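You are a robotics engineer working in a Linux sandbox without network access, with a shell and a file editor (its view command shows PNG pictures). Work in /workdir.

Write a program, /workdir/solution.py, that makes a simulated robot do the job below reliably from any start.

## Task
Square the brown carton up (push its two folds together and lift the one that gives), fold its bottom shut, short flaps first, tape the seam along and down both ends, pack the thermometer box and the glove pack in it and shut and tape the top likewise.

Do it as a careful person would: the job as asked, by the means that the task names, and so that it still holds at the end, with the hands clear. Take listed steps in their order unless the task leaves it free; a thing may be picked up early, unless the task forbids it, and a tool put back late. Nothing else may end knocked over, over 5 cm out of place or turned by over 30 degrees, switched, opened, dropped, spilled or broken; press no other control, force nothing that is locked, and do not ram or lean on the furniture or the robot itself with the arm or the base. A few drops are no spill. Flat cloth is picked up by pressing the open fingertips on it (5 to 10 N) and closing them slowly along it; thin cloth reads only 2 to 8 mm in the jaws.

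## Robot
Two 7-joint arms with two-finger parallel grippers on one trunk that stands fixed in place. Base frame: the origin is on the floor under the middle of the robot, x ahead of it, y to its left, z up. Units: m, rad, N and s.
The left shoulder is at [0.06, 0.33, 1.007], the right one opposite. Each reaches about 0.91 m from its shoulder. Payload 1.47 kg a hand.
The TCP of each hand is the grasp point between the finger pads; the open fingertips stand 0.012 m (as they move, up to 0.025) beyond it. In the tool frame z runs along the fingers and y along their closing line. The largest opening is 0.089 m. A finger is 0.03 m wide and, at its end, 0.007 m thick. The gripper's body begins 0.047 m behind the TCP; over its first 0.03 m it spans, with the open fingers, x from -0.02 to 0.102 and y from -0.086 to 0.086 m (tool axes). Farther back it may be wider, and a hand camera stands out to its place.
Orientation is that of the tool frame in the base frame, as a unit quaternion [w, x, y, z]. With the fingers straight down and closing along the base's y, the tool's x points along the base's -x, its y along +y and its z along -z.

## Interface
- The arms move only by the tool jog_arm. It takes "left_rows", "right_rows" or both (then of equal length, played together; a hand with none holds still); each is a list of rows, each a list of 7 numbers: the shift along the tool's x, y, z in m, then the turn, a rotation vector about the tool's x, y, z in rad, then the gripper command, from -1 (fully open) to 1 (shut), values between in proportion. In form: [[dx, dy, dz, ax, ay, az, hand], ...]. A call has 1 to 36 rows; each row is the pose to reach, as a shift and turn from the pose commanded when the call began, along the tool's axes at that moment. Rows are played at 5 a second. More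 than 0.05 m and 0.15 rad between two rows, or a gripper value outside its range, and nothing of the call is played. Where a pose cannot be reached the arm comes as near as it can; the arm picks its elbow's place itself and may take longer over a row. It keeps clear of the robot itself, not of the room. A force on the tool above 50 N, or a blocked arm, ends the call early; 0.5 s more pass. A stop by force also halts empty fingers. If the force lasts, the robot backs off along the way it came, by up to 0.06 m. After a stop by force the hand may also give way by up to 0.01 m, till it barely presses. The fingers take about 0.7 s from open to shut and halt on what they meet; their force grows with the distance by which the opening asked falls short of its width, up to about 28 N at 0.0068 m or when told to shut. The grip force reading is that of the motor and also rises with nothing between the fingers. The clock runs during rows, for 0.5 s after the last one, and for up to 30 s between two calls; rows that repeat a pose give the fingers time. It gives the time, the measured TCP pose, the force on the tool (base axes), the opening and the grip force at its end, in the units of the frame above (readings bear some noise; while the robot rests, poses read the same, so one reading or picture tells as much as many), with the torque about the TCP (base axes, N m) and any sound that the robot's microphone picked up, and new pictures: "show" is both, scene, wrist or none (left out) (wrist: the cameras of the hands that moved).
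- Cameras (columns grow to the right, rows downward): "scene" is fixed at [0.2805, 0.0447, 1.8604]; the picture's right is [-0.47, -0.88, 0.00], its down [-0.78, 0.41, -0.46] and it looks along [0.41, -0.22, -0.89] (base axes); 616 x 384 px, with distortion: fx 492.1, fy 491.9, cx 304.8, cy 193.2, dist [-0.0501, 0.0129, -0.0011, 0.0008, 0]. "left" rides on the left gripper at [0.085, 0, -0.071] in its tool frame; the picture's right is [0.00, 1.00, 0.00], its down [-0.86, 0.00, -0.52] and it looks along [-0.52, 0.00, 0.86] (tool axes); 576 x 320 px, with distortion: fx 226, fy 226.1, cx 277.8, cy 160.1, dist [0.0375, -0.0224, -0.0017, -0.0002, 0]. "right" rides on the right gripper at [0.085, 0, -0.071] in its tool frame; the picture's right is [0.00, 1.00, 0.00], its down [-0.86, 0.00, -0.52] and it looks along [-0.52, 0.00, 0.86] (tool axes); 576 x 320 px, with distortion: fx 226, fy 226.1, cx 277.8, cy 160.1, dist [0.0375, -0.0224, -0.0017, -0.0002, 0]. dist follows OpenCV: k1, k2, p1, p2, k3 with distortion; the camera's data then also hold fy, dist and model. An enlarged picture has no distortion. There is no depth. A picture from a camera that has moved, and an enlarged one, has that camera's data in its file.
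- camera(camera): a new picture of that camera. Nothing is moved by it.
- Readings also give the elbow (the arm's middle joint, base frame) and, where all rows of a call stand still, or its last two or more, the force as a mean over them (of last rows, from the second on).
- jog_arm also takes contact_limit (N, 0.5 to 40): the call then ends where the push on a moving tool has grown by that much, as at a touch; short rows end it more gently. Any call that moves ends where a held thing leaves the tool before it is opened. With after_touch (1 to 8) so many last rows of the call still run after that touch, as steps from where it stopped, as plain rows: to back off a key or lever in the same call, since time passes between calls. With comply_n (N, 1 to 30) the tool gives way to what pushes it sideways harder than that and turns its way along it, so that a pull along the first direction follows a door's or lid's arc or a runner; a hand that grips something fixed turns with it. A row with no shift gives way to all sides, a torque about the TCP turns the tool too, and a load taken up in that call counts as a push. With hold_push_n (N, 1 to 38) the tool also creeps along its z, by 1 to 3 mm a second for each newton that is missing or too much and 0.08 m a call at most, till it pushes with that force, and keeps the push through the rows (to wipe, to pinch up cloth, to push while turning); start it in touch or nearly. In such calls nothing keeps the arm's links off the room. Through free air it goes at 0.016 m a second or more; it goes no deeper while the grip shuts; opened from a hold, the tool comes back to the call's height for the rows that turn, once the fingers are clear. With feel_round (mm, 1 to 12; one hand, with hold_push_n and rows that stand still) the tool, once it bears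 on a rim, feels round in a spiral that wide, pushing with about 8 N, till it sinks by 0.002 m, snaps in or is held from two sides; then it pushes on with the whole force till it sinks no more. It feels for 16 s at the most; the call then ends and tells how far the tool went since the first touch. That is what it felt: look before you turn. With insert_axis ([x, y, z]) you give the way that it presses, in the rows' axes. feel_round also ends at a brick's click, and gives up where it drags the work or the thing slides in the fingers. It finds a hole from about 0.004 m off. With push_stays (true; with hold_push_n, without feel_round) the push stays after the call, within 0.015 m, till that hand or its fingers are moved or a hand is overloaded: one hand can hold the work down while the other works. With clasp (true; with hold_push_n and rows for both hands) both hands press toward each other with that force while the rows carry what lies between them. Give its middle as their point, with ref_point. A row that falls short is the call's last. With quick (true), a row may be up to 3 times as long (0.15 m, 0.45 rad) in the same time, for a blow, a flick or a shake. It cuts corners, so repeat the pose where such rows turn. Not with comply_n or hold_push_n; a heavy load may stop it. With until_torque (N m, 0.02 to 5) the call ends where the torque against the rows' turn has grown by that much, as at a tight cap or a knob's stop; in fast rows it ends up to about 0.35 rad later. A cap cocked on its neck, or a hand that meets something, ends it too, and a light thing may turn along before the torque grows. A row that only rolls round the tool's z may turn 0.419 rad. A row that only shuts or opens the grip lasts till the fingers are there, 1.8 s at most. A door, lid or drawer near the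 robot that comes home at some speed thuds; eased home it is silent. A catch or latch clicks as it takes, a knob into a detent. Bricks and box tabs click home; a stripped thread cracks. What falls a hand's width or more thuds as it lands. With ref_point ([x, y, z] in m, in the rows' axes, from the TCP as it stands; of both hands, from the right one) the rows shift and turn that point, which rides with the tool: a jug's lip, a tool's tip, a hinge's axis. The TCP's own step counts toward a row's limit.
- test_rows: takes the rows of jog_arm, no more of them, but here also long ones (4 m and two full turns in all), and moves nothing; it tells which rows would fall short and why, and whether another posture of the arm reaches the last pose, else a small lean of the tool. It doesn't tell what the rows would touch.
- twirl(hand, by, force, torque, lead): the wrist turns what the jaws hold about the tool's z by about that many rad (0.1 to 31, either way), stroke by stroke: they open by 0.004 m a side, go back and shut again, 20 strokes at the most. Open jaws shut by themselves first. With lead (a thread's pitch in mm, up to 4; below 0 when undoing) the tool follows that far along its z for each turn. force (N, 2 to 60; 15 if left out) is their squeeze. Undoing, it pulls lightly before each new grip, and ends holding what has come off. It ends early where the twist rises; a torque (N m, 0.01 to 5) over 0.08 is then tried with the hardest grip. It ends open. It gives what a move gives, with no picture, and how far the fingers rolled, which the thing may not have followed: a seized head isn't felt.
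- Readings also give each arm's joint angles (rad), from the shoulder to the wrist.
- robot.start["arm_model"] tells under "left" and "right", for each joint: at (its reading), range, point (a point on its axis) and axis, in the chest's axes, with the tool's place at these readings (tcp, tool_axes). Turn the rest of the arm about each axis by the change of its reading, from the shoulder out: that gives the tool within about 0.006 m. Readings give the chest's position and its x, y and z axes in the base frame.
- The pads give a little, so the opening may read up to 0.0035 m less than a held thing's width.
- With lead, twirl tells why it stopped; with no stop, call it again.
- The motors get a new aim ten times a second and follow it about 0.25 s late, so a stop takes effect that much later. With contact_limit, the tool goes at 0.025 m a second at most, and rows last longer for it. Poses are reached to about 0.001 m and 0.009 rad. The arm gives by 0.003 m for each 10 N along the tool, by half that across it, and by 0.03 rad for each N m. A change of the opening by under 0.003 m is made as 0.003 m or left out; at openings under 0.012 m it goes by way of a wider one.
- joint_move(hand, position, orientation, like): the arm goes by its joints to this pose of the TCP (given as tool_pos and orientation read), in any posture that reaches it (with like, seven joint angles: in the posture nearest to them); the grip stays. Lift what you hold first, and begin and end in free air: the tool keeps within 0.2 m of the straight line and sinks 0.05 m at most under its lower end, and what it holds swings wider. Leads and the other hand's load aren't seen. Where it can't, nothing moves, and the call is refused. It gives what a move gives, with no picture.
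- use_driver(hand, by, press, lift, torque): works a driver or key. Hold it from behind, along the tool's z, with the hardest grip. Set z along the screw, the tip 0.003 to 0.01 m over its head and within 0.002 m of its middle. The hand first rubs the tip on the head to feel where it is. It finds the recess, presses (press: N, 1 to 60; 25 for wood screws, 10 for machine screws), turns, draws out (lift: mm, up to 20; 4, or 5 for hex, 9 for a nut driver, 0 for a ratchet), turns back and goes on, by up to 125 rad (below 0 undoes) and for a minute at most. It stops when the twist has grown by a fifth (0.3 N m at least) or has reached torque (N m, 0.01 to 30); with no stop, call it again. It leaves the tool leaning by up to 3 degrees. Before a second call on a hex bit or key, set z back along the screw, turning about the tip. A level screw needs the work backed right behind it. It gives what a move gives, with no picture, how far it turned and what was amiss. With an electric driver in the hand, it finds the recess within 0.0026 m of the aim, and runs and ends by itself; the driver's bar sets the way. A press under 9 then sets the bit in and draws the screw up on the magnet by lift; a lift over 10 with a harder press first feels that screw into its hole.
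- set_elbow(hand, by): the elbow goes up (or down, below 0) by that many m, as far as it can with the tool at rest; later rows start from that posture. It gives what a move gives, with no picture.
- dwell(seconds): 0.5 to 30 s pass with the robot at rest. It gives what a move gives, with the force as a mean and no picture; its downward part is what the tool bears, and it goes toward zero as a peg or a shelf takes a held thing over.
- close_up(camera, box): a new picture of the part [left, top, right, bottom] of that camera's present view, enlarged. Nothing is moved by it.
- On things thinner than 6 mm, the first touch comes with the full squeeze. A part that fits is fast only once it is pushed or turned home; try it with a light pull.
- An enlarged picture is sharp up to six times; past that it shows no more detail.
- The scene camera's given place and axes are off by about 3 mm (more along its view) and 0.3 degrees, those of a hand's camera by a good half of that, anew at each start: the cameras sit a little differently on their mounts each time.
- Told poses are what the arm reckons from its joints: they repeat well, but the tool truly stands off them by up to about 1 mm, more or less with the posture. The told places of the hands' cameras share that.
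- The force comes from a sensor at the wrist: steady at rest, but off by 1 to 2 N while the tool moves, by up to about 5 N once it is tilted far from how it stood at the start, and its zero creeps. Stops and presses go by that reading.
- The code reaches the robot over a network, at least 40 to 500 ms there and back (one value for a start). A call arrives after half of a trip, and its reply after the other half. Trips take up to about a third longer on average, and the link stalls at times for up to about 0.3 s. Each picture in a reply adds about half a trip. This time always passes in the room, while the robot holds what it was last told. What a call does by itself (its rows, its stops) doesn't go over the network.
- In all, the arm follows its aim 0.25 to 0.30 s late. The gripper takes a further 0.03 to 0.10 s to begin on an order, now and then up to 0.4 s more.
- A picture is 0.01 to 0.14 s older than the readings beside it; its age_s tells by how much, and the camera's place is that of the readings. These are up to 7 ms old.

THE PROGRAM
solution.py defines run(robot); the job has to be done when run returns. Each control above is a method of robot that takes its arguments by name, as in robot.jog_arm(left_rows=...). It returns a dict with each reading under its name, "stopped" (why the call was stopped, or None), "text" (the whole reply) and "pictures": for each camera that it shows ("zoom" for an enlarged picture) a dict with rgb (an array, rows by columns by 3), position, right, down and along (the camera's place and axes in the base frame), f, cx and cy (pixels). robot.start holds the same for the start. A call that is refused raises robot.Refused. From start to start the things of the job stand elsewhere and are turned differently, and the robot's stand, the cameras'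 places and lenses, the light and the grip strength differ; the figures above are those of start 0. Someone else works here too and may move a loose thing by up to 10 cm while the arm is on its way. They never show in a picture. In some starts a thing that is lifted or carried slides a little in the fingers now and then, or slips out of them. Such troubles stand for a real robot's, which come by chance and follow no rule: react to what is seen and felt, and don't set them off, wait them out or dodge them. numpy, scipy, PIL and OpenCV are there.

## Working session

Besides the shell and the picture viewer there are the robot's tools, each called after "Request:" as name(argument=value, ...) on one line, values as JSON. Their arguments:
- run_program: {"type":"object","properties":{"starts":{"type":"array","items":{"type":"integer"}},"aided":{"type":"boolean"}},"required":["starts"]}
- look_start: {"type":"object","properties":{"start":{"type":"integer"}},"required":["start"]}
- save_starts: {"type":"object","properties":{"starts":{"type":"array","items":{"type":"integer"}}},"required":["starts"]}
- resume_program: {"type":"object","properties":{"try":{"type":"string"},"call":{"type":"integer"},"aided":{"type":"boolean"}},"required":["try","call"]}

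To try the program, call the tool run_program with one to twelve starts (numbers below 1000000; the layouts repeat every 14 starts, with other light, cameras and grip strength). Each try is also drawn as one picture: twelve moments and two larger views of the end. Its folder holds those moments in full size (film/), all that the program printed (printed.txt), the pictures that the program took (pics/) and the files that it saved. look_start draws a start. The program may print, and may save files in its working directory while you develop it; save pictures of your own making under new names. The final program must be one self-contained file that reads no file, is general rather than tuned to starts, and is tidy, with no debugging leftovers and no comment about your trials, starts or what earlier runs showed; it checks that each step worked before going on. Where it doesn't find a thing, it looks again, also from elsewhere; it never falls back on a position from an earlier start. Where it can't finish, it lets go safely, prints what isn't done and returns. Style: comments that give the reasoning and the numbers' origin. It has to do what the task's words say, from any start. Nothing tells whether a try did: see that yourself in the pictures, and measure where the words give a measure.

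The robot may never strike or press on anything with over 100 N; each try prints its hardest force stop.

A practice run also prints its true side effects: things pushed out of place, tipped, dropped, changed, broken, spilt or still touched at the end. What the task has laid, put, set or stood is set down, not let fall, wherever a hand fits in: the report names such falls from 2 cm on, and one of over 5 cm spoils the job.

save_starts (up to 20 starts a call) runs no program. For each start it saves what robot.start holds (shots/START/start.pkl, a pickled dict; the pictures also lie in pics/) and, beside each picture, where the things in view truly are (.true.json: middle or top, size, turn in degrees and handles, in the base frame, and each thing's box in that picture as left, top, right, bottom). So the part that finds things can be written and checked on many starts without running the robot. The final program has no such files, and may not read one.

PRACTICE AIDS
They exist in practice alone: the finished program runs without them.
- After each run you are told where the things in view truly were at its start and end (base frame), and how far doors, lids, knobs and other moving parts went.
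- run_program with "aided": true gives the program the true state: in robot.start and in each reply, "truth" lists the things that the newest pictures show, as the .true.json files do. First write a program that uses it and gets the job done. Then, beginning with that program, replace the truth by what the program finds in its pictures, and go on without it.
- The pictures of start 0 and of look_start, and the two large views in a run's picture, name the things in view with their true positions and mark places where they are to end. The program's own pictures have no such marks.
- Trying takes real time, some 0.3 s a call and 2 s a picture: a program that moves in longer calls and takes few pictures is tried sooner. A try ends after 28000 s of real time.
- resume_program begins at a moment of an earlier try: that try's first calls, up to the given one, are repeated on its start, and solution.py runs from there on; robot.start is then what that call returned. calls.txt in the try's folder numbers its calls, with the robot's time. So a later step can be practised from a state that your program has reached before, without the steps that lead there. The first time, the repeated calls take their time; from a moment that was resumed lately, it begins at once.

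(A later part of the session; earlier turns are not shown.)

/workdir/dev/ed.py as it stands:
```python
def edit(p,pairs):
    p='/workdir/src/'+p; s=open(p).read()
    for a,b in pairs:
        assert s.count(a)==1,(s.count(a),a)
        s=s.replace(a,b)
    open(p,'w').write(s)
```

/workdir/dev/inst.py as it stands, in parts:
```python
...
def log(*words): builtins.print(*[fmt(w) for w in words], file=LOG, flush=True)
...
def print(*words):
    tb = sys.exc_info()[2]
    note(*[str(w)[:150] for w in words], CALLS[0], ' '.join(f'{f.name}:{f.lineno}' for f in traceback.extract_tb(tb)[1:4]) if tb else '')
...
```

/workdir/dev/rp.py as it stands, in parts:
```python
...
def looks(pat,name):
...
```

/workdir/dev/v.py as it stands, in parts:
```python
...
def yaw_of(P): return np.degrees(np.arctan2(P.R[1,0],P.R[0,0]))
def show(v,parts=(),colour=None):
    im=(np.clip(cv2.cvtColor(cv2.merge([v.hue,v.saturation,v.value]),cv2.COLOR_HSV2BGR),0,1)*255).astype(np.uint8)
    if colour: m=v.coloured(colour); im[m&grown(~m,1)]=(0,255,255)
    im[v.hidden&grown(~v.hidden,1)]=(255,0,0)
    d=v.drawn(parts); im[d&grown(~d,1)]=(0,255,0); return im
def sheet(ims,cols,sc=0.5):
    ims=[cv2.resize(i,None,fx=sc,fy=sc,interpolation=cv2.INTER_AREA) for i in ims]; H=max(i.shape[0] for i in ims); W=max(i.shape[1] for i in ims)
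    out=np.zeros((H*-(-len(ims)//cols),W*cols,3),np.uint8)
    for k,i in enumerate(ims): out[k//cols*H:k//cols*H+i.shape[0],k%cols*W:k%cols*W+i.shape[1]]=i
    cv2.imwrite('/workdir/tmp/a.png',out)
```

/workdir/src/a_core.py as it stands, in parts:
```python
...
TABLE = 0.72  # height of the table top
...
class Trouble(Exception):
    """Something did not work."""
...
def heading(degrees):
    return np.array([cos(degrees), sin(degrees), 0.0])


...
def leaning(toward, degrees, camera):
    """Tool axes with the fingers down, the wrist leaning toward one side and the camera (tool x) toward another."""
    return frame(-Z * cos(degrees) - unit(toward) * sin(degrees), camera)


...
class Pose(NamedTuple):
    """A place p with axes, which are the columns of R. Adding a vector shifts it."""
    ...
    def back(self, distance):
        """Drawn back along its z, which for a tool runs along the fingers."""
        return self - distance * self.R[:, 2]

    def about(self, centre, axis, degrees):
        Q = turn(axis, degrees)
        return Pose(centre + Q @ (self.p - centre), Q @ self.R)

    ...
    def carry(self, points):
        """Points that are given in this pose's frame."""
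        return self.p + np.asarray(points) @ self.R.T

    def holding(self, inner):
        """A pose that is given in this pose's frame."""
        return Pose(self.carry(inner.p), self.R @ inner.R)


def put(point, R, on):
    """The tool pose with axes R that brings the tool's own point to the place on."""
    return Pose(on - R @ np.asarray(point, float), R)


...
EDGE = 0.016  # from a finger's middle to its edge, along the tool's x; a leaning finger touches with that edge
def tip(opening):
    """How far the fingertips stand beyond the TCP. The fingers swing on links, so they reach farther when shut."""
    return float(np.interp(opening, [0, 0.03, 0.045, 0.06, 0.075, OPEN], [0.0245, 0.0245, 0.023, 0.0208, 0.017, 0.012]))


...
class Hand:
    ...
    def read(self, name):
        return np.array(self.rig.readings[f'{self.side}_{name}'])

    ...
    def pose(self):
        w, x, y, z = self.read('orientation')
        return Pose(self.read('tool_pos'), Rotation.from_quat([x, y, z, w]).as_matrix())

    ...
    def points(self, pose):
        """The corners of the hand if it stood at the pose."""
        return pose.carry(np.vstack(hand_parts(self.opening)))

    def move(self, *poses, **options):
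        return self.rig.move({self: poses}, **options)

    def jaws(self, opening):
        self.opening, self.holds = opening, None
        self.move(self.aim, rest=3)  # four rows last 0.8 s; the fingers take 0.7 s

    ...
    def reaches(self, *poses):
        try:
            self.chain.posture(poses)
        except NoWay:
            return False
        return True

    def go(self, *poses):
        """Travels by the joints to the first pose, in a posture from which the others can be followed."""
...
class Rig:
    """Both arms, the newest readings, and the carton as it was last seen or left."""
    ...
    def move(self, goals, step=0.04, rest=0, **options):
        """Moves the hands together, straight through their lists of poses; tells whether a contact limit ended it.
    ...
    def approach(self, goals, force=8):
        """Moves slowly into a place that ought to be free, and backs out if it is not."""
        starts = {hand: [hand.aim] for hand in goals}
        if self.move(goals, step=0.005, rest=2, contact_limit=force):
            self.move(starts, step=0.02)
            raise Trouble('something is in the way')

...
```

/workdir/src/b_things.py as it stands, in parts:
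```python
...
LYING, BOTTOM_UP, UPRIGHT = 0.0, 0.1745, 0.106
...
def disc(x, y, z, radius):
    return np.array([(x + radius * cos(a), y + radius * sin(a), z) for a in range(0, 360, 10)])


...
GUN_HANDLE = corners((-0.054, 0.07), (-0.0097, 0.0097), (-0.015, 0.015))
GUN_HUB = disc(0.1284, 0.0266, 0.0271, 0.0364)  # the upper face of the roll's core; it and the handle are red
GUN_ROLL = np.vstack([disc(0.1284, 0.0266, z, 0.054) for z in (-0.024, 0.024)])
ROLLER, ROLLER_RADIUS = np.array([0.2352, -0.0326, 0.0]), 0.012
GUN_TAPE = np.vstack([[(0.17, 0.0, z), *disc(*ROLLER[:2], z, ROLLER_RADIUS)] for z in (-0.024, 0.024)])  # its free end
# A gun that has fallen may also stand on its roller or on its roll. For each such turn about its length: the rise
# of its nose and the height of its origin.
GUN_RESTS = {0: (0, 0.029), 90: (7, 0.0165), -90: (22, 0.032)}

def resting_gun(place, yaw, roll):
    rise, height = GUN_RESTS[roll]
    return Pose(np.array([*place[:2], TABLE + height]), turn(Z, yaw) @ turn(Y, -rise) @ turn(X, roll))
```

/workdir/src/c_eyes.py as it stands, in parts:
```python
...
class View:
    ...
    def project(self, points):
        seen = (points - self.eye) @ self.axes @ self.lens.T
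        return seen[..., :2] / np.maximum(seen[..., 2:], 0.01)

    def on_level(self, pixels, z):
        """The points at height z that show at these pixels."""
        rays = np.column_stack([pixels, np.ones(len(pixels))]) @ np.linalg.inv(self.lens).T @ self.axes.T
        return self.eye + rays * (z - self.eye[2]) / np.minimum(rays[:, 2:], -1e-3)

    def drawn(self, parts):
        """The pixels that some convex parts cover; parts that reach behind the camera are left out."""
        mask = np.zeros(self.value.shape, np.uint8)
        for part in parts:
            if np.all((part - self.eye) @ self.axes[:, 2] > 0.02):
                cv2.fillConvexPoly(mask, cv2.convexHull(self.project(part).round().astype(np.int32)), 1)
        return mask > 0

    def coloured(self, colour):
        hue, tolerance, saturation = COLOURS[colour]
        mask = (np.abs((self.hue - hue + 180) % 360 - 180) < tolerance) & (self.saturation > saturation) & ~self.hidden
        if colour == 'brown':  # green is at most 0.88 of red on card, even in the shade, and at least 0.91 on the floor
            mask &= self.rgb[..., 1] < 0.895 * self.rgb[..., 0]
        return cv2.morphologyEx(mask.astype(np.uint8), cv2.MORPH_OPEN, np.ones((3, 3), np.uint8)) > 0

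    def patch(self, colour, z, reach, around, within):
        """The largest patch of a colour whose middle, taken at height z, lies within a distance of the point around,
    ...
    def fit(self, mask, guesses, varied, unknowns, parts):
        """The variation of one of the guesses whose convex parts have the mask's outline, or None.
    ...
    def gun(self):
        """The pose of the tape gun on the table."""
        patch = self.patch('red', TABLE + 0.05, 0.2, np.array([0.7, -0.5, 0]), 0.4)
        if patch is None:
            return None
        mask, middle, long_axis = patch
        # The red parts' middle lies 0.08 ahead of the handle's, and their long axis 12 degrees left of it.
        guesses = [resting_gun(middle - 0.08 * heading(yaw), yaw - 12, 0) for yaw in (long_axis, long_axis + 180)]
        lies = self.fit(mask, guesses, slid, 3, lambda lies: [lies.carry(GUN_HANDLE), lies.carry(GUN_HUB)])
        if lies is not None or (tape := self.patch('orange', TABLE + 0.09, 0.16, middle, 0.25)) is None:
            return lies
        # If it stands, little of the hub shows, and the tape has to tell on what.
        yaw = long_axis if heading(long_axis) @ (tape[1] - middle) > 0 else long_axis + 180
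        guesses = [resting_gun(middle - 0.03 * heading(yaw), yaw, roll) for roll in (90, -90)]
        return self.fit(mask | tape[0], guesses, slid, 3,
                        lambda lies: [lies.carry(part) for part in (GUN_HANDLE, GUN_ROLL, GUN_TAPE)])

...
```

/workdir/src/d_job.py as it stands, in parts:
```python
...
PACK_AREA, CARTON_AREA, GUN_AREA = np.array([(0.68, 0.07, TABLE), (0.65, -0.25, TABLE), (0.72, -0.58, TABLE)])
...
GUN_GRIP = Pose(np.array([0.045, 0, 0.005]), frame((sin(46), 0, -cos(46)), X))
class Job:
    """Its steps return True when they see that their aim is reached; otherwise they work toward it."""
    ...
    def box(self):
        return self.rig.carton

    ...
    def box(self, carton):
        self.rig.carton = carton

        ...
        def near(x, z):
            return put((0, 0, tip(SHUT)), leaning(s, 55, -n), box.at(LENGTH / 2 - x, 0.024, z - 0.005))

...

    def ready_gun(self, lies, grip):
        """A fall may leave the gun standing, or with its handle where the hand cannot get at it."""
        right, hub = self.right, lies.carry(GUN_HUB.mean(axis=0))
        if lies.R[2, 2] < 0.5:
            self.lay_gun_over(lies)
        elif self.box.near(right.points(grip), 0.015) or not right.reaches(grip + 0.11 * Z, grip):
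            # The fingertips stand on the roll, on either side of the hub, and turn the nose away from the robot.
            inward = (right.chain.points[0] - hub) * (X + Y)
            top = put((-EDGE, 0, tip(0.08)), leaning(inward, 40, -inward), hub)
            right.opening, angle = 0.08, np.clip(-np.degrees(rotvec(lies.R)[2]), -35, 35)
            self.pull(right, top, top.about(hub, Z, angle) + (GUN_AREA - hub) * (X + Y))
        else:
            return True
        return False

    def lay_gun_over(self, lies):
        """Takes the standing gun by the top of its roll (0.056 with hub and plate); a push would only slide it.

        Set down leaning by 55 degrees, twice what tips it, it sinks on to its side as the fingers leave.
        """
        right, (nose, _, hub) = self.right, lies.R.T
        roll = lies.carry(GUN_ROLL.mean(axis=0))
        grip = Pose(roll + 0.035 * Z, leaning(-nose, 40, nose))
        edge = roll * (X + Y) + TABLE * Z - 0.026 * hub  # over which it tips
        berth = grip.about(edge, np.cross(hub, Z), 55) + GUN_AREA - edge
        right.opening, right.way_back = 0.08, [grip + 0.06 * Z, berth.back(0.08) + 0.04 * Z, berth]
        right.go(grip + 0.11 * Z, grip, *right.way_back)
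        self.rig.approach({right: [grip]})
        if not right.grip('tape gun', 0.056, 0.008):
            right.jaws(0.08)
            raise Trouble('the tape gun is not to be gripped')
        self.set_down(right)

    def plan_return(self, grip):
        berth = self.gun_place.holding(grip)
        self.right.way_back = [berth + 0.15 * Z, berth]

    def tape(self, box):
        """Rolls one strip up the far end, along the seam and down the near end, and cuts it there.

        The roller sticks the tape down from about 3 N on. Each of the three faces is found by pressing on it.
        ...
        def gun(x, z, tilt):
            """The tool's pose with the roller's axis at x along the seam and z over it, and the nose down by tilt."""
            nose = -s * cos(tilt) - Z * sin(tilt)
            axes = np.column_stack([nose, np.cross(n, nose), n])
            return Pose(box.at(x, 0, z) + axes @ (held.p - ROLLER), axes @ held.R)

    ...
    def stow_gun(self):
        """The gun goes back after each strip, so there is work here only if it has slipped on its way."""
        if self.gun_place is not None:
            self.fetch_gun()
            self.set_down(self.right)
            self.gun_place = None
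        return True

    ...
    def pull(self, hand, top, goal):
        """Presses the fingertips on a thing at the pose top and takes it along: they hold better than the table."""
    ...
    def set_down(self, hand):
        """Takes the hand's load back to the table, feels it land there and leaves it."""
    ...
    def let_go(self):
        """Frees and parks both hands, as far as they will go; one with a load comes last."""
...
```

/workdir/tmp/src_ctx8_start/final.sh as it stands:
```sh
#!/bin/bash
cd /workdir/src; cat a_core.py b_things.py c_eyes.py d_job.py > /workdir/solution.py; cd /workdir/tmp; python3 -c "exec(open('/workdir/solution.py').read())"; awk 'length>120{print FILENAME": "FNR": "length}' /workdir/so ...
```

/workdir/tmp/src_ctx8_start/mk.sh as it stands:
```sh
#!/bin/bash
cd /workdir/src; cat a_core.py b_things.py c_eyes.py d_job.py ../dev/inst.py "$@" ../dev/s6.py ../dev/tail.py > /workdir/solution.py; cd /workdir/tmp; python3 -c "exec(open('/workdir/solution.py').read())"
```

View /workdir/tmp/a.png

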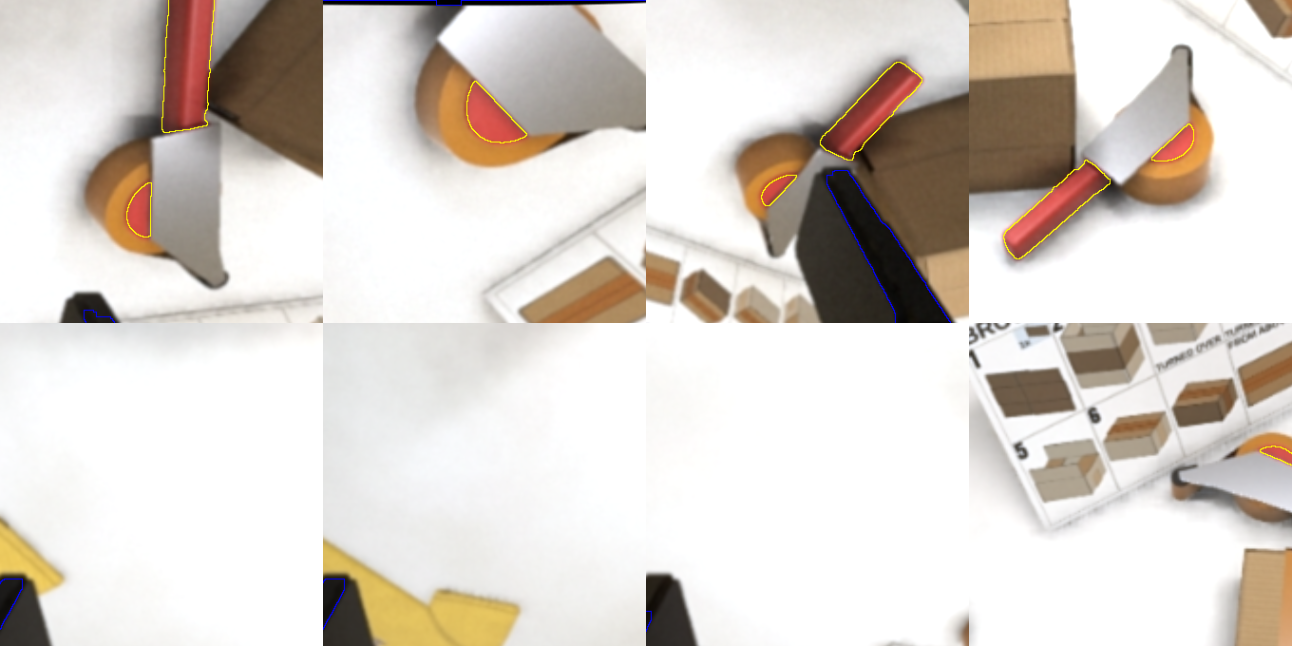

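```bash
cd /workdir/tmp; cat > q9.py <<'E'
exec(open('/workdir/dev/rp.py').read())
ims=[]
for run,lo,hi in (('070_start137',14,15),('070_start144',48,51)):
  for tag,cam,mk,a,k,T in looks(run,'gun'):
    if lo<=int(tag.split(':')[1])<=hi:
        v=mk(); r=v.gun()
        ims.append(show(v,(),'red'))
sheet(ims,3,.36)
E
python3 q9.py; cd ..; grep -l "left the tool" runs/0[4-7]*/log.txt | wc -l; grep -h "slipped" runs/0[3-7]*/printed.txt | sort | uniq -c; ls runs | wc -l; cat dev/inst.py | head -70
```

```text
1
      1 EXC Trouble('the tape gun has slipped out of the right hand') [('set_down', 1431), ('move', 264), ('move', 390), ('play', 419), ('check_loads', 436)]
      1 Trying to shut and tape its bottom: the tape gun has slipped out of the right hand 133 [('shut', 890), ('fetch_gun', 1023), ('move', 224), ('move', 348), ('play', 369), ('move', 348), ('play', 370), ('check_loads', 386)]
      1 While letting go with the left hand: the thermometer box has slipped out of the left hand 332 release:1361 set_down:1347 move:263
      1 While trying to pack the glove pack: the glove pack has slipped out of the left hand 282 f:1455 <lambda>:839 put_in:1267
      1 While trying to pack the glove pack: the glove pack has slipped out of the left hand 287 f:1553 <lambda>:882 put_in:1348
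      1 While trying to pack the glove pack: the glove pack has slipped out of the left hand 300 f:1553 <lambda>:882 put_in:1348
      2 While trying to pack the thermometer box: the thermometer box has slipped out of the left hand
      1 While trying to pack the thermometer box: the thermometer box has slipped out of the left hand 233 f:1455 <lambda>:838 put_in:1261
      1 While trying to pack the thermometer box: the thermometer box has slipped out of the left hand 238 f:1553 <lambda>:881 put_in:1348
      1 While trying to shut and tape its bottom: the tape gun has slipped out of the right hand
      1 While trying to shut and tape its bottom: the tape gun has slipped out of the right hand 135 f:1434 shut:997 tape:1123
      1 While trying to shut and tape its bottom: the tape gun has slipped out of the right hand 137 f:1455 shut:1012 tape:1138
      1 While trying to shut and tape its bottom: the tape gun has slipped out of the right hand 152 f:1553 shut:1056 fetch_gun:1161
      1 While trying to shut and tape its bottom: the tape gun has slipped out of the right hand 154 f:1454 shut:1011 fetch_gun:1115
      1 While trying to shut and tape its bottom: the tape gun has slipped out of the right hand 154 f:1487 shut:1034 fetch_gun:1138
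      1 While trying to shut and tape its bottom: the tape gun has slipped out of the right hand 155 f:1487 shut:1035 tape:1161
      1 While trying to shut and tape its bottom: the tape gun has slipped out of the right hand 156 f:1553 shut:1057 tape:1217
      1 While trying to shut and tape its bottom: the tape gun has slipped out of the right hand 249 f:1455 shut:1015 set_down:1347
      1 While trying to shut and tape its top: the tape gun has slipped out of the right hand
      1 While trying to shut and tape its top: the tape gun has slipped out of the right hand 326 f:1454 shut:1012 tape:1138
      1 While trying to shut and tape its top: the tape gun has slipped out of the right hand 404 f:1487 shut:1038 set_down:1379
      1 While trying to shut and tape its top: the tape gun has slipped out of the right hand 413 f:1553 shut:1060 set_down:1444
133


# ---- development instrumentation (not part of the final program)
import traceback, sys, pickle, builtins
LOG = open('log.txt', 'w'); CALLS = [0]; SOUNDS = []
def fmt(w): return np.array2string(np.round(np.asarray(w, float), 3), separator=' ', suppress_small=True, max_line_width=200) if isinstance(w, (float, np.ndarray, tuple, list)) and np.asarray(w).dtype.kind in 'fi' else str(w)
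def log(*words): builtins.print(*[fmt(w) for w in words], file=LOG, flush=True)
def note(*words): log('NOTE', *words); builtins.print(*[fmt(w) for w in words])
def print(*words):
    tb = sys.exc_info()[2]
    note(*[str(w)[:150] for w in words], CALLS[0], ' '.join(f'{f.name}:{f.lineno}' for f in traceback.extract_tb(tb)[1:4]) if tb else '')
def T_(rig): return {t['name'].replace('brown carton ', ''): t for t in rig.readings.get('truth') or []}
def state(rig):
    T = T_(rig); out = ''
    for n, t in sorted(T.items()):
        if 'now' in t and abs(t['now']) > 1.5 and 'wall' not in n:
            out += ''.join(w[0] if w not in ('bottom', 'top') else w[0].upper() for w in n.split()[:2]) + '%.0f ' % t['now']
    sk = [T[n]['now'] for n in ('left wall', 'right wall') if n in T] + [180 - T[n]['now'] for n in ('back wall',) if n in T]
    if sk: out += 'sk%.0f ' % sk[0]
    for n, k in (('thermometer box', 'Th'), ('glove pack', 'Gl'), ('red tape gun', 'Gun')):
        if n in T: out += k + '(%.3f,%.3f,%.3f,%.0f,%.0f) ' % (*T[n]['centre'], T[n]['yaw'], T[n].get('tilt', 0))
    if 'brown carton' in T:
        t = T['brown carton']; c = np.array(t['centre'])
        if 'back wall' in T: c = (c + T['back wall']['centre']) / 2
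        out += f"{'C' if 'back wall' in T else 'F'}{fmt(c)} y{t['yaw']:.0f} t{t['tilt']}"
    return out
def where():
    f = sys._getframe(2); out = []
    while f:
        if isinstance(f.f_locals.get('self'), Job): out.append(f'{f.f_code.co_name}:{f.f_lineno}')
        f = f.f_back
    return out[0] if out else '-'
_take = Rig.take
def take(self, reply):
    r = _take(self, reply); CALLS[0] += 1; SOUNDS.extend((reply.get('heard') or '').replace(',', ' ').split())
    if not reply.get('pictures'):
        A = np.eye(3) if self.carton is None else np.array([self.carton.s, self.carton.n, Z])
        log(CALLS[0], where(), *[np.round(A @ h.force).astype(int).tolist().__repr__().replace(' ', '') + f'{h.width*1000:.0f}' for h in self.hands], state(self), reply.get('heard') or '', ('STOP ' + reply['stopped'][:50]) if reply['stopped'] else '')
    return r
Rig.take = take
_view = Eyes.view; LAST = {}; LOOKS = []
def view(self, camera):
    v = _view(self, camera); LAST['rig'] = self.rig; LAST['n'] = LAST.get('n', 0) + 1; LAST['cam'] = camera
    return v
Eyes.view = view
def wrap(name):
    orig = getattr(View, name)
    def f(self, *a, **k):
        r = orig(self, *a, **k); rig = LAST['rig']; T = T_(rig); out = [r]
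        if isinstance(r, Carton): out = [r.centre[:2], 'y%.1f sk%.0f d%.2f' % (r.yaw, r.skew, r.deck), np.round(r.flaps).astype(int).tolist().__repr__(), '|', re.sub(r'\w+\(.*?\) ', '', state(rig))]
        elif name == 'held_gun' and r is not None: out = [r.p - GUN_GRIP.p, 'rot%.1f' % np.degrees(rotvec(r.R @ GUN_GRIP.R.T))[1]]
        elif isinstance(r, Pose):
            t = T.get(a[0].name if name == 'pack' else 'red tape gun'); out = [r.p, 'y%.1f' % np.degrees(np.arctan2(r.R[1, 0], r.R[0, 0])), '|', t and t.get('handles', t['centre']), t and t['yaw']]
        log(CALLS[0], 'SEE', LAST['n'], LAST['cam'], name, *out)
        LOOKS.append((LAST['n'], LAST['cam'], name, [tuple(x) if isinstance(x, tuple) else x for x in a], k, list(T.values()), {h.side: h.arm_parts() for h in rig.hands}))
        pickle.dump(LOOKS, open('looks.pkl', 'wb'))
        return r
    setattr(View, name, f)
for _n in ('carton', 'pack', 'gun', 'held_gun', 'table_edge', 'held_pack'): wrap(_n)
_tape = View.tape
def tape(self, *a):
    r = _tape(self, *a); log(CALLS[0], 'TAPE', '%.3f %.3f %.2f' % (*a[1:], r)); return r
View.tape = tape
_steps = Job.steps; DONE = []; FIRST = [0]
def steps(self):
    def wrapped(name, step):
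        def f():
            r = step()
            if r:
                log('NOTE DONE', name, CALLS[0], SOUNDS, state(self.rig))
```

View /workdir/tmp/a.png

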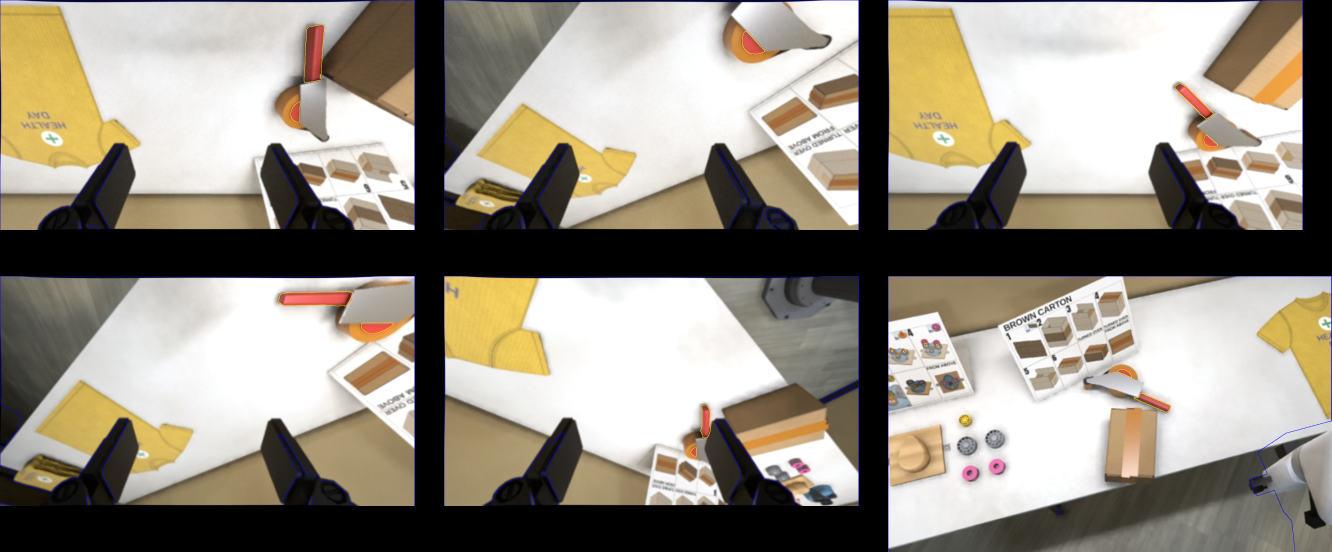

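```bash
cd /workdir; for f in $(grep -l "slipped" runs/0[3-7]*/printed.txt); do d=$(dirname $f); echo "$(basename $d): $(grep -h slipped $f | sed -E 's/(While )?[Tt]rying to //; s/ has slipped out of the (left|right) hand//' | cut -c1-110 | tr '\n' '|') $(grep -h 'STOP.*held thing' $d/log.txt 2>/dev/null | grep -E 'fetch_gun|tape:|set_down' | grep -oE 'Gun\([^)]*\)|STOP +[0-9]+' | tr '\n' ' ')"; done; ls runs | sed 's/_start.*//' | uniq -c | awk '$1>3{printf "%s:%s ",$2,$1}'
```

```text
053_start1: shut and tape its bottom: the tape gun 133 [('shut', 890), ('fetch_gun', 1023), ('move', 224), ('move', 348), | 
054_start110: shut and tape its bottom: the tape gun 135 f:1434 shut:997 tape:1123| Gun(0.705,-0.532,0.749,0,0) 
057_start111: shut and tape its top: the tape gun 326 f:1454 shut:1012 tape:1138| Gun(0.806,-0.556,0.749,35,0) Gun(0.663,-0.201,0.980,-28,90) 
057_start114: shut and tape its bottom: the tape gun 154 f:1454 shut:1011 fetch_gun:1115| Gun(0.798,-0.557,0.749,8,0) Gun(0.638,-0.206,0.980,-35,90) 
058_start124: shut and tape its bottom: the tape gun 137 f:1455 shut:1012 tape:1138| Gun(0.783,-0.566,0.749,44,0) Gun(0.644,-0.211,0.980,8,91) 
058_start128: pack the thermometer box: the thermometer box 233 f:1455 <lambda>:838 put_in:1261|pack the glove pack: the glove pack 282 f:1455 <lambda>:839 put_in:1267| 
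058_start131: shut and tape its bottom: the tape gun 249 f:1455 shut:1015 set_down:1347|While letting go with the left hand: the thermometer box 332 release:1361 set_down:1347 move:263| Gun(0.713,-0.669,0.749,1,0) 
059_start130: shut and tape its bottom: the tape gun 155 f:1487 shut:1035 tape:1161| Gun(0.803,-0.470,0.749,7,0) 
059_start136: shut and tape its top: the tape gun 404 f:1487 shut:1038 set_down:1379| Gun(0.653,-0.206,0.980,-21,90) Gun(0.841,-0.623,0.749,16,0) 
059_start137: shut and tape its bottom: the tape gun 154 f:1487 shut:1034 fetch_gun:1138| Gun(0.704,-0.701,0.766,-18,90) 
065_start137: EXC Trouble('the tape gun') [('set_down', 1431), ('move', 264), ('move', 390), ('play', 419), ('check_loads', | Gun(0.735,-0.513,0.751,-7,173) 
067_start200: shut and tape its top: the tape gun| 
067_start201: shut and tape its bottom: the tape gun| 
067_start202: pack the thermometer box: the thermometer box| 
067_start203: pack the thermometer box: the thermometer box| 
070_start124: pack the glove pack: the glove pack 287 f:1553 <lambda>:882 put_in:1348| Gun(0.651,-0.205,0.980,-39,90) 
070_start128: shut and tape its bottom: the tape gun 152 f:1553 shut:1056 fetch_gun:1161| Gun(0.791,-0.553,0.749,-21,0) Gun(0.646,-0.204,0.979,-20,90) 
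070_start137: shut and tape its bottom: the tape gun 156 f:1553 shut:1057 tape:1217| Gun(0.712,-0.311,0.747,15,176) 
070_start142: pack the thermometer box: the thermometer box 238 f:1553 <lambda>:881 put_in:1348| Gun(0.635,-0.200,0.980,-22,90) 
070_start144: pack the glove pack: the glove pack 300 f:1553 <lambda>:882 put_in:1348|shut and tape its top: the tape gun 413 f:1553 shut:1060 set_down:1444| Gun(0.638,-0.201,0.980,-33,90) Gun(0.804,-0.240,0.747,51,175) 
053:4 054:10 057:12 058:12 059:8 067:12 070:12 
```

```bash
cd /workdir/tmp; cat > q9.py <<'E'
exec(open('/workdir/dev/rp.py').read())
GUN_RESTS[180]=(4,0.021)
ims=[]
for run,lo,hi in (('070_start137',14,17),):
  for tag,cam,mk,a,k,T in looks(run,'gun'):
    if lo<=int(tag.split(':')[1])<=hi:
        v=mk(); G=resting_gun((0.617,-0.318),15,180)
        m=v.coloured('red'); px=np.argwhere(m)[:,::-1]
        for z in (-0.024,-0.027):
            zz=G.carry((0.128,0.04,z))[2]
            P=(v.on_level(px,zz)-G.p)@G.R; P=P[(P[:,0]>0.085)&(P[:,0]<0.2)&(np.abs(P[:,1])<0.08)]
            print(tag,z,np.percentile(P,[0.5,99.5],axis=0)[:,:2].T.ravel())
        # top view
        xs=np.arange(-0.07,0.27,0.0005); ys=np.arange(0.1,-0.06,-0.0005)
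        g=G.carry(np.array([(x,y,-0.029) for y in ys for x in xs])); u=v.project(g).astype(np.float32).reshape(len(ys),len(xs),2)
        im=cv2.remap(show(v),u[...,0],u[...,1],cv2.INTER_LINEAR)
        for x in range(40,680,100): cv2.line(im,(x,0),(x,320),(0,160,0),1)
        for y in range(0,320,100): cv2.line(im,(0,y),(680,y),(0,160,0),1)
        ims.append(im)
sheet([ims[0],ims[3]],2,.9)
E
python3 q9.py
```

```text
070_start137:14 -0.024 [0.098 0.16  0.039 0.063]
070_start137:14 -0.027 [0.096 0.158 0.041 0.064]
070_start137:15 -0.024 [0.096 0.159 0.039 0.061]
070_start137:15 -0.027 [0.094 0.157 0.04  0.061]
070_start137:16 -0.024 [0.101 0.16  0.038 0.064]
070_start137:16 -0.027 [0.098 0.158 0.041 0.066]
070_start137:17 -0.024 [0.097 0.157 0.039 0.061]
070_start137:17 -0.027 [0.095 0.155 0.04  0.063]
```

View /workdir/tmp/a.png

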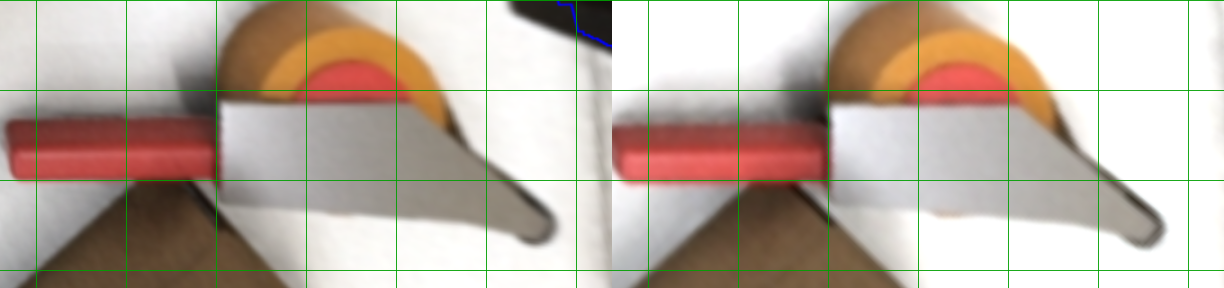

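```bash
cd /workdir/src; cp -r /workdir/src /workdir/tmp/src_ctx9_start; cat > /tmp/e.py <<'E'
exec(open('/workdir/dev/ed.py').read())
edit('b_things.py',[
("""GUN_ROLL = np""","""GUN_HUB_BACK = disc(0.1284, 0.0266, -0.024, 0.0364)[2:17]  # what the steel plate leaves free of its other face
GUN_ROLL = np"""),
("""# A gun that has fallen may also stand on its roller or on its roll. For each such turn about its length: the rise
# of its nose and the height of its origin.
GUN_RESTS = {0: (0, 0.029), 90: (7, 0.0165), -90: (22, 0.032)}""",
"""# A gun that has fallen may also stand on its roller or on its roll, or lie on its hub. For each such turn about its
# length: the rise of its nose and the height of its origin.
GUN_RESTS = {0: (0, 0.029), 90: (7, 0.0165), -90: (22, 0.032), 180: (4, 0.021)}""")])
edit('c_eyes.py',[
("""        # The red parts' middle lies 0.08 ahead of the handle's, and their long axis 12 degrees left of it.
        guesses = [resting_gun(middle - 0.08 * heading(yaw), yaw - 12, 0) for yaw in (long_axis, long_axis + 180)]
        lies = self.fit(mask, guesses, slid, 3, lambda lies: [lies.carry(GUN_HANDLE), lies.carry(GUN_HUB)])
        if lies is not None or (tape := self.patch('orange', TABLE + 0.09, 0.16, middle, 0.25)) is None:
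            return lies
        # If it stands, little of the hub shows, and the tape has to tell on what.
""","""        # Lying, it shows its handle and its hub. Their middle is ahead of the handle's, and their long axis aslant.
        for roll, hub, ahead, slant in ((0, GUN_HUB, 0.08, 12), (180, GUN_HUB_BACK, 0.03, -16)):
            guesses = [resting_gun(middle - ahead * heading(yaw), yaw - slant, roll)
                       for yaw in (long_axis, long_axis + 180)]
            lies = self.fit(mask, guesses, slid, 3, lambda lies: [lies.carry(GUN_HANDLE), lies.carry(hub)])
            if lies is not None and np.mean(mask[self.drawn([lies.carry(hub)])]) > 0.6:
                return lies
        # If it stands, little of the hub shows, and the tape has to tell on what.
        if (tape := self.patch('orange', TABLE + 0.09, 0.16, middle, 0.25)) is None:
            return None
""")])
E
python3 /tmp/e.py; cd ../tmp; cat > q9.py <<'E'
exec(open('/workdir/dev/rp.py').read())
import collections; C=collections.Counter()
for tag,cam,mk,a,k,T in looks(sys.argv[1],'gun'):
    v=mk(); r=v.gun(); t=[x for x in T if x['name']=='red tape gun']
    tilt=t[0].get('tilt',0) if t else None
    got=None if r is None else round(np.degrees(np.arccos(np.clip(r.R[2,2],-1,1))))
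    err=None if r is None or not t else (round(1000*np.linalg.norm(r.p[:2]-t[0]['handles'][0][:2])),round((yaw_of(r)-t[0]['yaw']+180)%360-180))
    if got==0 and tilt is not None and tilt<5 and err[0]<8 and abs(err[1])<4: C['ok']+=1
    else: print(tag,cam,'true',tilt,'got',got,err, r and (r.p, round(yaw_of(r))))
print(C)
E
python3 q9.py 070,059_start137,06[0-6],068,069
```

```text
059_start137:14 right true 90 got 90 (7, 0) (array([ 0.61 , -0.676,  0.736]), -18)
059_start137:15 right true 90 got 90 (6, 0) (array([ 0.612, -0.676,  0.736]), -18)
059_start137:16 right true 90 got 90 (5, 0) (array([ 0.614, -0.676,  0.736]), -18)
059_start137:17 scene true None got None None None
059_start137:19 right true 90 got 90 (8, 0) (array([ 0.61 , -0.676,  0.736]), -18)
059_start137:20 right true 90 got 90 (6, 0) (array([ 0.612, -0.676,  0.736]), -18)
059_start137:21 right true 90 got 90 (6, 0) (array([ 0.612, -0.676,  0.736]), -18)
059_start137:22 scene true None got None None None
059_start137:24 right true 90 got 90 (6, 0) (array([ 0.612, -0.676,  0.736]), -18)
059_start137:25 right true 90 got 90 (6, 0) (array([ 0.612, -0.676,  0.736]), -18)
059_start137:26 right true 90 got 90 (5, 0) (array([ 0.613, -0.676,  0.736]), -18)
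059_start137:27 scene true None got None None None
059_start137:29 right true 90 got 90 (7, 0) (array([ 0.611, -0.676,  0.736]), -18)
059_start137:30 right true 90 got 90 (7, 0) (array([ 0.611, -0.676,  0.736]), -18)
059_start137:31 right true 90 got 90 (5, 0) (array([ 0.613, -0.676,  0.736]), -18)
059_start137:32 scene true None got None None None
059_start137:34 right true 90 got 90 (7, 0) (array([ 0.611, -0.676,  0.736]), -18)
059_start137:35 right true 90 got 90 (6, 0) (array([ 0.612, -0.676,  0.736]), -18)
059_start137:36 right true 90 got 90 (5, 0) (array([ 0.613, -0.676,  0.736]), -18)
059_start137:37 scene true None got None None None
060_start137:1 right true 90 got 90 (7, 0) (array([ 0.61 , -0.676,  0.736]), -18)
060_start137:2 right true 90 got 90 (6, -1) (array([ 0.621, -0.633,  0.736]), 19)
060_start137:3 right true 90 got 90 (7, -1) (array([ 0.607, -0.588,  0.736]), 57)
060_start137:4 right true 90 got 90 (2, 0) (array([ 0.58 , -0.558,  0.736]), 87)
060_start137:5 right true 76 got 90 (5, -1) (array([ 0.549, -0.561,  0.736]), 108)
060_start137:6 right true 76 got 90 (11, 4) (array([ 0.546, -0.567,  0.752]), 113)
060_start137:7 right true 90 got 90 (3, -1) (array([ 0.57 , -0.551,  0.736]), 92)
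060_start137:8 right true None got None None None
060_start137:9 right true None got None None None
060_start137:10 right true None got None None None
060_start137:11 scene true None got None None None
061_start137:1 right true 90 got 90 (7, 0) (array([ 0.611, -0.676,  0.736]), -18)
062_start137:1 right true 90 got 90 (7, 0) (array([ 0.611, -0.676,  0.736]), -18)
062_start137:2 right true 176 got 176 (7, -1) (array([ 0.612, -0.624,  0.741]), -36)
062_start137:3 right true 176 got 176 (8, -1) (array([ 0.611, -0.623,  0.741]), -36)
062_start137:4 right true 176 got 176 (5, 0) (array([ 0.62 , -0.628,  0.741]), -35)
062_start137:5 scene true None got None None None
063_start137:1 right true 90 got 90 (7, 0) (array([ 0.611, -0.676,  0.736]), -18)
063_start137:2 right true 176 got 176 (6, -1) (array([ 0.614, -0.628,  0.741]), -40)
063_start137:3 right true 90 got 90 (4, 0) (array([ 0.519, -0.524,  0.752]), -53)
063_start137:4 right true 90 got 90 (6, 0) (array([ 0.516, -0.521,  0.752]), -53)
064_start137:1 right true 90 got 90 (7, 0) (array([ 0.61 , -0.676,  0.736]), -18)
064_start137:2 right true 176 got 176 (7, -1) (array([ 0.618, -0.642,  0.741]), -26)
064_start137:3 right true 90 got 90 (5, 0) (array([ 0.561, -0.557,  0.752]), -55)
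064_start137:4 right true 90 got 90 (7, 0) (array([ 0.556, -0.551,  0.752]), -55)
065_start137:1 right true 90 got 90 (6, 0) (array([ 0.612, -0.677,  0.736]), -18)
065_start137:2 right true 176 got 176 (6, -1) (array([ 0.622, -0.623,  0.741]), -40)
065_start137:3 right true 176 got 176 (5, 0) (array([ 0.625, -0.611,  0.741]), -30)
065_start137:4 right true 176 got 176 (6, 0) (array([ 0.634, -0.621,  0.741]), -14)
065_start137:5 right true 176 got 176 (5, 0) (array([ 0.631, -0.606,  0.741]), -10)
065_start137:6 right true 176 got 176 (6, 0) (array([ 0.63 , -0.619,  0.741]), -5)
066_start137:1 right true 90 got 90 (7, 0) (array([ 0.557, -0.551,  0.752]), -55)
066_start137:2 right true 0 got 90 (64, 26) (array([ 0.561, -0.557,  0.752]), -55)
066_start137:4 right true 0 got 0 (36, -75) (array([ 0.597, -0.612,  0.749]), -81)
070_start137:14 right true 176 got 176 (5, 0) (array([ 0.612, -0.321,  0.741]), 15)
070_start137:15 right true 176 got None None None
070_start137:16 right true 176 got 176 (4, 1) (array([ 0.615, -0.321,  0.741]), 16)
070_start137:17 scene true 176 got 176 (4, 0) (array([ 0.613, -0.32 ,  0.741]), 15)
070_start137:19 right true 176 got 176 (6, 0) (array([ 0.612, -0.32 ,  0.741]), 15)
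070_start137:20 right true 176 got None None None
070_start137:21 right true 176 got 176 (4, 1) (array([ 0.615, -0.321,  0.741]), 16)
070_start137:22 scene true 176 got 176 (4, 0) (array([ 0.613, -0.32 ,  0.741]), 15)
070_start137:24 right true 176 got 176 (6, 0) (array([ 0.612, -0.321,  0.741]), 15)
070_start137:25 right true 176 got None None None
070_start137:26 right true 176 got 176 (4, 1) (array([ 0.615, -0.321,  0.741]), 16)
070_start137:27 scene true 176 got 176 (4, 0) (array([ 0.613, -0.32 ,  0.741]), 15)
070_start137:29 right true 176 got 176 (6, 0) (array([ 0.612, -0.321,  0.741]), 15)
070_start137:30 right true 176 got None None None
070_start137:31 right true 176 got 176 (4, 1) (array([ 0.615, -0.321,  0.741]), 16)
070_start137:32 scene true 176 got 176 (4, 0) (array([ 0.613, -0.32 ,  0.741]), 15)
070_start137:34 right true 176 got 176 (6, 0) (array([ 0.612, -0.321,  0.741]), 15)
070_start137:35 right true 176 got None None None
070_start137:36 right true 176 got 176 (4, 1) (array([ 0.615, -0.321,  0.741]), 16)
070_start137:37 scene true 176 got 176 (4, 0) (array([ 0.613, -0.32 ,  0.741]), 15)
070_start144:48 right true None got 176 None (array([ 0.731, -0.304,  0.741]), 51)
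070_start144:49 right true None got 176 None (array([ 0.732, -0.304,  0.741]), 51)
070_start144:50 right true None got 176 None (array([ 0.732, -0.302,  0.741]), 52)
070_start144:51 scene true None got 176 None (array([ 0.737, -0.299,  0.741]), 51)
070_start144:52 right true None got 176 None (array([ 0.731, -0.304,  0.741]), 51)
070_start144:53 right true None got 176 None (array([ 0.732, -0.303,  0.741]), 51)
070_start144:54 right true None got 176 None (array([ 0.732, -0.303,  0.741]), 52)
070_start144:55 scene true None got 176 None (array([ 0.737, -0.298,  0.741]), 51)
070_start144:56 right true None got 176 None (array([ 0.731, -0.304,  0.741]), 51)
070_start144:57 right true None got 176 None (array([ 0.732, -0.303,  0.741]), 51)
070_start144:58 right true None got 176 None (array([ 0.733, -0.302,  0.741]), 52)
070_start144:59 scene true None got 176 None (array([ 0.737, -0.298,  0.741]), 51)
070_start144:60 right true None got 176 None (array([ 0.731, -0.304,  0.741]), 51)
070_start144:61 right true None got 176 None (array([ 0.732, -0.303,  0.741]), 51)
070_start144:62 right true None got 176 None (array([ 0.733, -0.302,  0.741]), 52)
070_start144:63 scene true None got 176 None (array([ 0.737, -0.299,  0.741]), 51)
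Counter({'ok': 60})
```

```bash
cd /workdir/src; cat > /tmp/e.py <<'E'
exec(open('/workdir/dev/ed.py').read())
edit('c_eyes.py',[
("""            if lies is not None and np.mean(mask[self.drawn([lies.carry(hub)])]) > 0.6:
                return lies
""","""            if lies is not None and np.sum(red := mask[self.drawn([lies.carry(hub)])]) > 0.6 * red.size:
                return lies
""")])
s=open('d_job.py').read()
a=s.index('    def ready_gun('); b=s.index('    def plan_return(')
s=s[:a]+'''    def ready_gun(self, lies, grip):
        """A fall may leave the gun standing, upturned, or with its handle where the hand cannot get at it."""
        right, (nose, _, hub) = self.right, lies.R.T
        roll = lies.carry(GUN_ROLL.mean(axis=0))
        upturned = hub[2] < -0.5
        if upturned:
            grip = Pose(lies.p - 0.03 * nose + 0.011 * Z, leaning(-nose, 25, -nose))
        if abs(hub[2]) < 0.5:
            self.lay_gun_over(lies)
        elif self.box.near(right.points(grip), 0.015) or not right.reaches(grip + (0.32 if upturned else 0.11) * Z, grip):
            # The fingertips stand on the roll, on either side of the hub, and turn the nose away from the robot.
            inward = (right.chain.points[0] - roll) * (X + Y)
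            top = put((-EDGE, 0, tip(0.08)), leaning(inward, 40, -inward), roll + 0.027 * Z)
            right.opening, angle = 0.08, np.clip(-np.degrees(np.arctan2(nose[1], nose[0])), -35, 35)
            self.pull(right, top, top.about(roll, Z, angle) + (GUN_AREA - roll) * (X + Y))
        elif upturned:
            self.turn_gun_over(grip)
        else:
            return True
        return False

    def lay_gun_over(self, lies):
        """Takes the standing gun by the top of its roll (0.056 with hub and plate); a push would only slide it.

        Set down leaning by 55 degrees, twice what tips it, it sinks on to its side as the fingers leave.
        """
        nose, _, hub = lies.R.T
        roll = lies.carry(GUN_ROLL.mean(axis=0))
        grip = Pose(roll + 0.035 * Z, leaning(-nose, 40, nose))
        edge = roll * (X + Y) + TABLE * Z - 0.026 * hub  # over which it tips
        berth = grip.about(edge, np.cross(hub, Z), 55) + GUN_AREA - edge
        self.shift_gun(grip, 0.056, 0.06, berth.back(0.08) + 0.04 * Z, berth)

    def turn_gun_over(self, grip):
        """Lifts the upturned gun by its butt, where the pads hold it like a hinge, till it hangs clear of the table.

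        Half a turn then brings the hub to the front, and the butt goes down on a circle round the nose.
        """
        lies = resting_gun(GUN_AREA - 0.11 * X, 0, 0)
        berth = lies.holding(GUN_GRIP - 0.075 * X)
        arc = [Pose(berth.about(lies.carry(ROLLER), Y, angle).p, berth.R) for angle in range(75, -1, -15)]
        self.shift_gun(grip, 0.022, 0.32, arc[0] + 0.05 * Z, *arc)

    def shift_gun(self, grip, width, lift, *way):
        right = self.right
        right.opening, right.way_back = min(width + 0.04, 0.08), way
        right.go(grip + 0.11 * Z, grip, grip + lift * Z)
        self.rig.approach({right: [grip]})
        if not right.grip('tape gun', width, 0.008):
            right.jaws(min(width + 0.04, 0.08))
            raise Trouble('the tape gun is not to be gripped')
        right.move(grip + lift * Z, step=0.02, rest=2)
        self.set_down(right)

'''+s[b:]
open('d_job.py','w').write(s)
E
python3 /tmp/e.py; cat > ../tmp/x.py <<'E'
RES=(1, BOTTOM_UP, (50,88,50,88), 0.54)
_play = Rig.play
def play(self, rows, options):
    if self.right.holds and list(rows) == [self.right] and 'contact_limit' not in options:
        r = rows[self.right]
        for i in range(0, len(r), 4): _play(self, {self.right: r[i:i+4]}, options); log('   tcp', self.right.pose.p, self.right.pose.R[:,2])
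        return False
    return _play(self, rows, options)
Rig.play = play
def _run(robot):
    job = Job(robot); right, left = job.right, job.left
    job.box = job.box._replace(centre=np.array([0.592,-0.18,TABLE]), yaw=155)
    job.gun_place = resting_gun((0.632,-0.615), -5, 0)
    try: job.stow_gun()
    except Trouble as t: print(t)
    job.let_go()
run = _run
E
./mk.sh ../dev/res.py ../tmp/x.py; sed -n 160,172p /workdir/runs/070_start137/calls.txt | cut -c1-120; cat ../dev/tail.py ../dev/s6.py | head -40
```

```text
160 428.9 s joint_move
161 433.5 s joint_move
162 435.9 s jog_arm
163 442.8 s joint_move
164 443.2 s camera
165 447.0 s jog_arm
166 452.5 s joint_move
167 454.1 s jog_arm
168 458.6 s jog_arm
169 465.6 s joint_move
170 467.2 s jog_arm
171 470.5 s jog_arm
172 472.1 s jog_arm
_run = run
def run(robot):
    try:
        _run(robot)
    except Exception as e:
        note('EXC', repr(e), [(f.name, f.lineno) for f in traceback.extract_tb(e.__traceback__)][-5:])
    note('STEPS', ' '.join(DONE))
START6={'arm_model': {'left': {'at': [0.50423, -0.08465, 0.02391, 1.9806, 0.00017, 1.24233, -2.6166], 'range': [[-3.05433, 3.05433], [-2.02458, 2.05949], [-3.05433, 3.05433], [-0.05236, 3.15905], [-3.05433, 3.05433], [-1.65806, 3.10669], [-3.05433, 3.05433]], 'point': [[0.06, 0.33, 0.0], [0.06, 0.33, 0.0], [0.0383, 0.342, 0.292], [0.0835, 0.3156, 0.2964], [0.3853, 0.1397, 0.2604], [0.3853, 0.1397, 0.2604], [0.4513, 0.1014, 0.1637]], 'axis': [[0.0, 0.0, -1.0], [0.4831, 0.8756, 0.0], [0.0741, -0.0409, -0.9964], [0.5038, 0.8638, 0.002], [-0.8189, 0.4769, 0.3194], [0.5037, 0.8639, 0.0018], [-0.0038, 0.0001, 1.0]], 'slides': [False, False, False, False, False, False, False], 'tcp': [0.4518, 0.1014, 0.0139], 'tool_axes': [[-1.0, 0.003, -0.0038], [0.003, 1.0, -0.0001], [0.0038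, -0.0001, -1.0]]}, 'right': {'at': [1.309, -0.7086, -0.76149, 2.21238, -0.46862, 1.49348, -2.42025], 'range': [[-3.05433, 3.05433], [-2.02458, 2.05949], [-3.05433, 3.05433], [-0.05236, 3.15905], [-3.05433, 3.05433], [-1.65806, 3.10669], [-3.05433, 3.05433]], 'point': [[0.06, -0.33, 0.0], [0.06, -0.33, 0.0], [0.0106, -0.5142, 0.2225], [0.0531, -0.4957, 0.2472], [0.3366, -0.2929, 0.2898], [0.3366, -0.2929, 0.2898], [0.3938, -0.2428, 0.1928]], 'axis': [[0.0, 0.0, 1.0], [-0.9659, 0.2588, 0.0], [-0.1684, -0.6286, 0.7592], [-0.5636, 0.6934, 0.4491], [0.7487, 0.6584, -0.0769], [-0.6604, 0.7509, -0.0015], [0.0011, -0.0009, -1.0]], 'slides': [False, False, False, False, False, False, False], 'tcp': [0.3939, -0.2429, 0.043], 'tool_axes': [[-1.0, 0.0, -0.0011], [0.0, 1.0, -0.0009], [0.0011, -0.0009, -1.0]]}}, 'chest position': [-0.0, -0.0001, 1.0071], 'chest axes': [[1.0, -0.0004, 0.0], [0.0004, 1.0, 0.0], [0.0, 0.0, 1.0]]}
```

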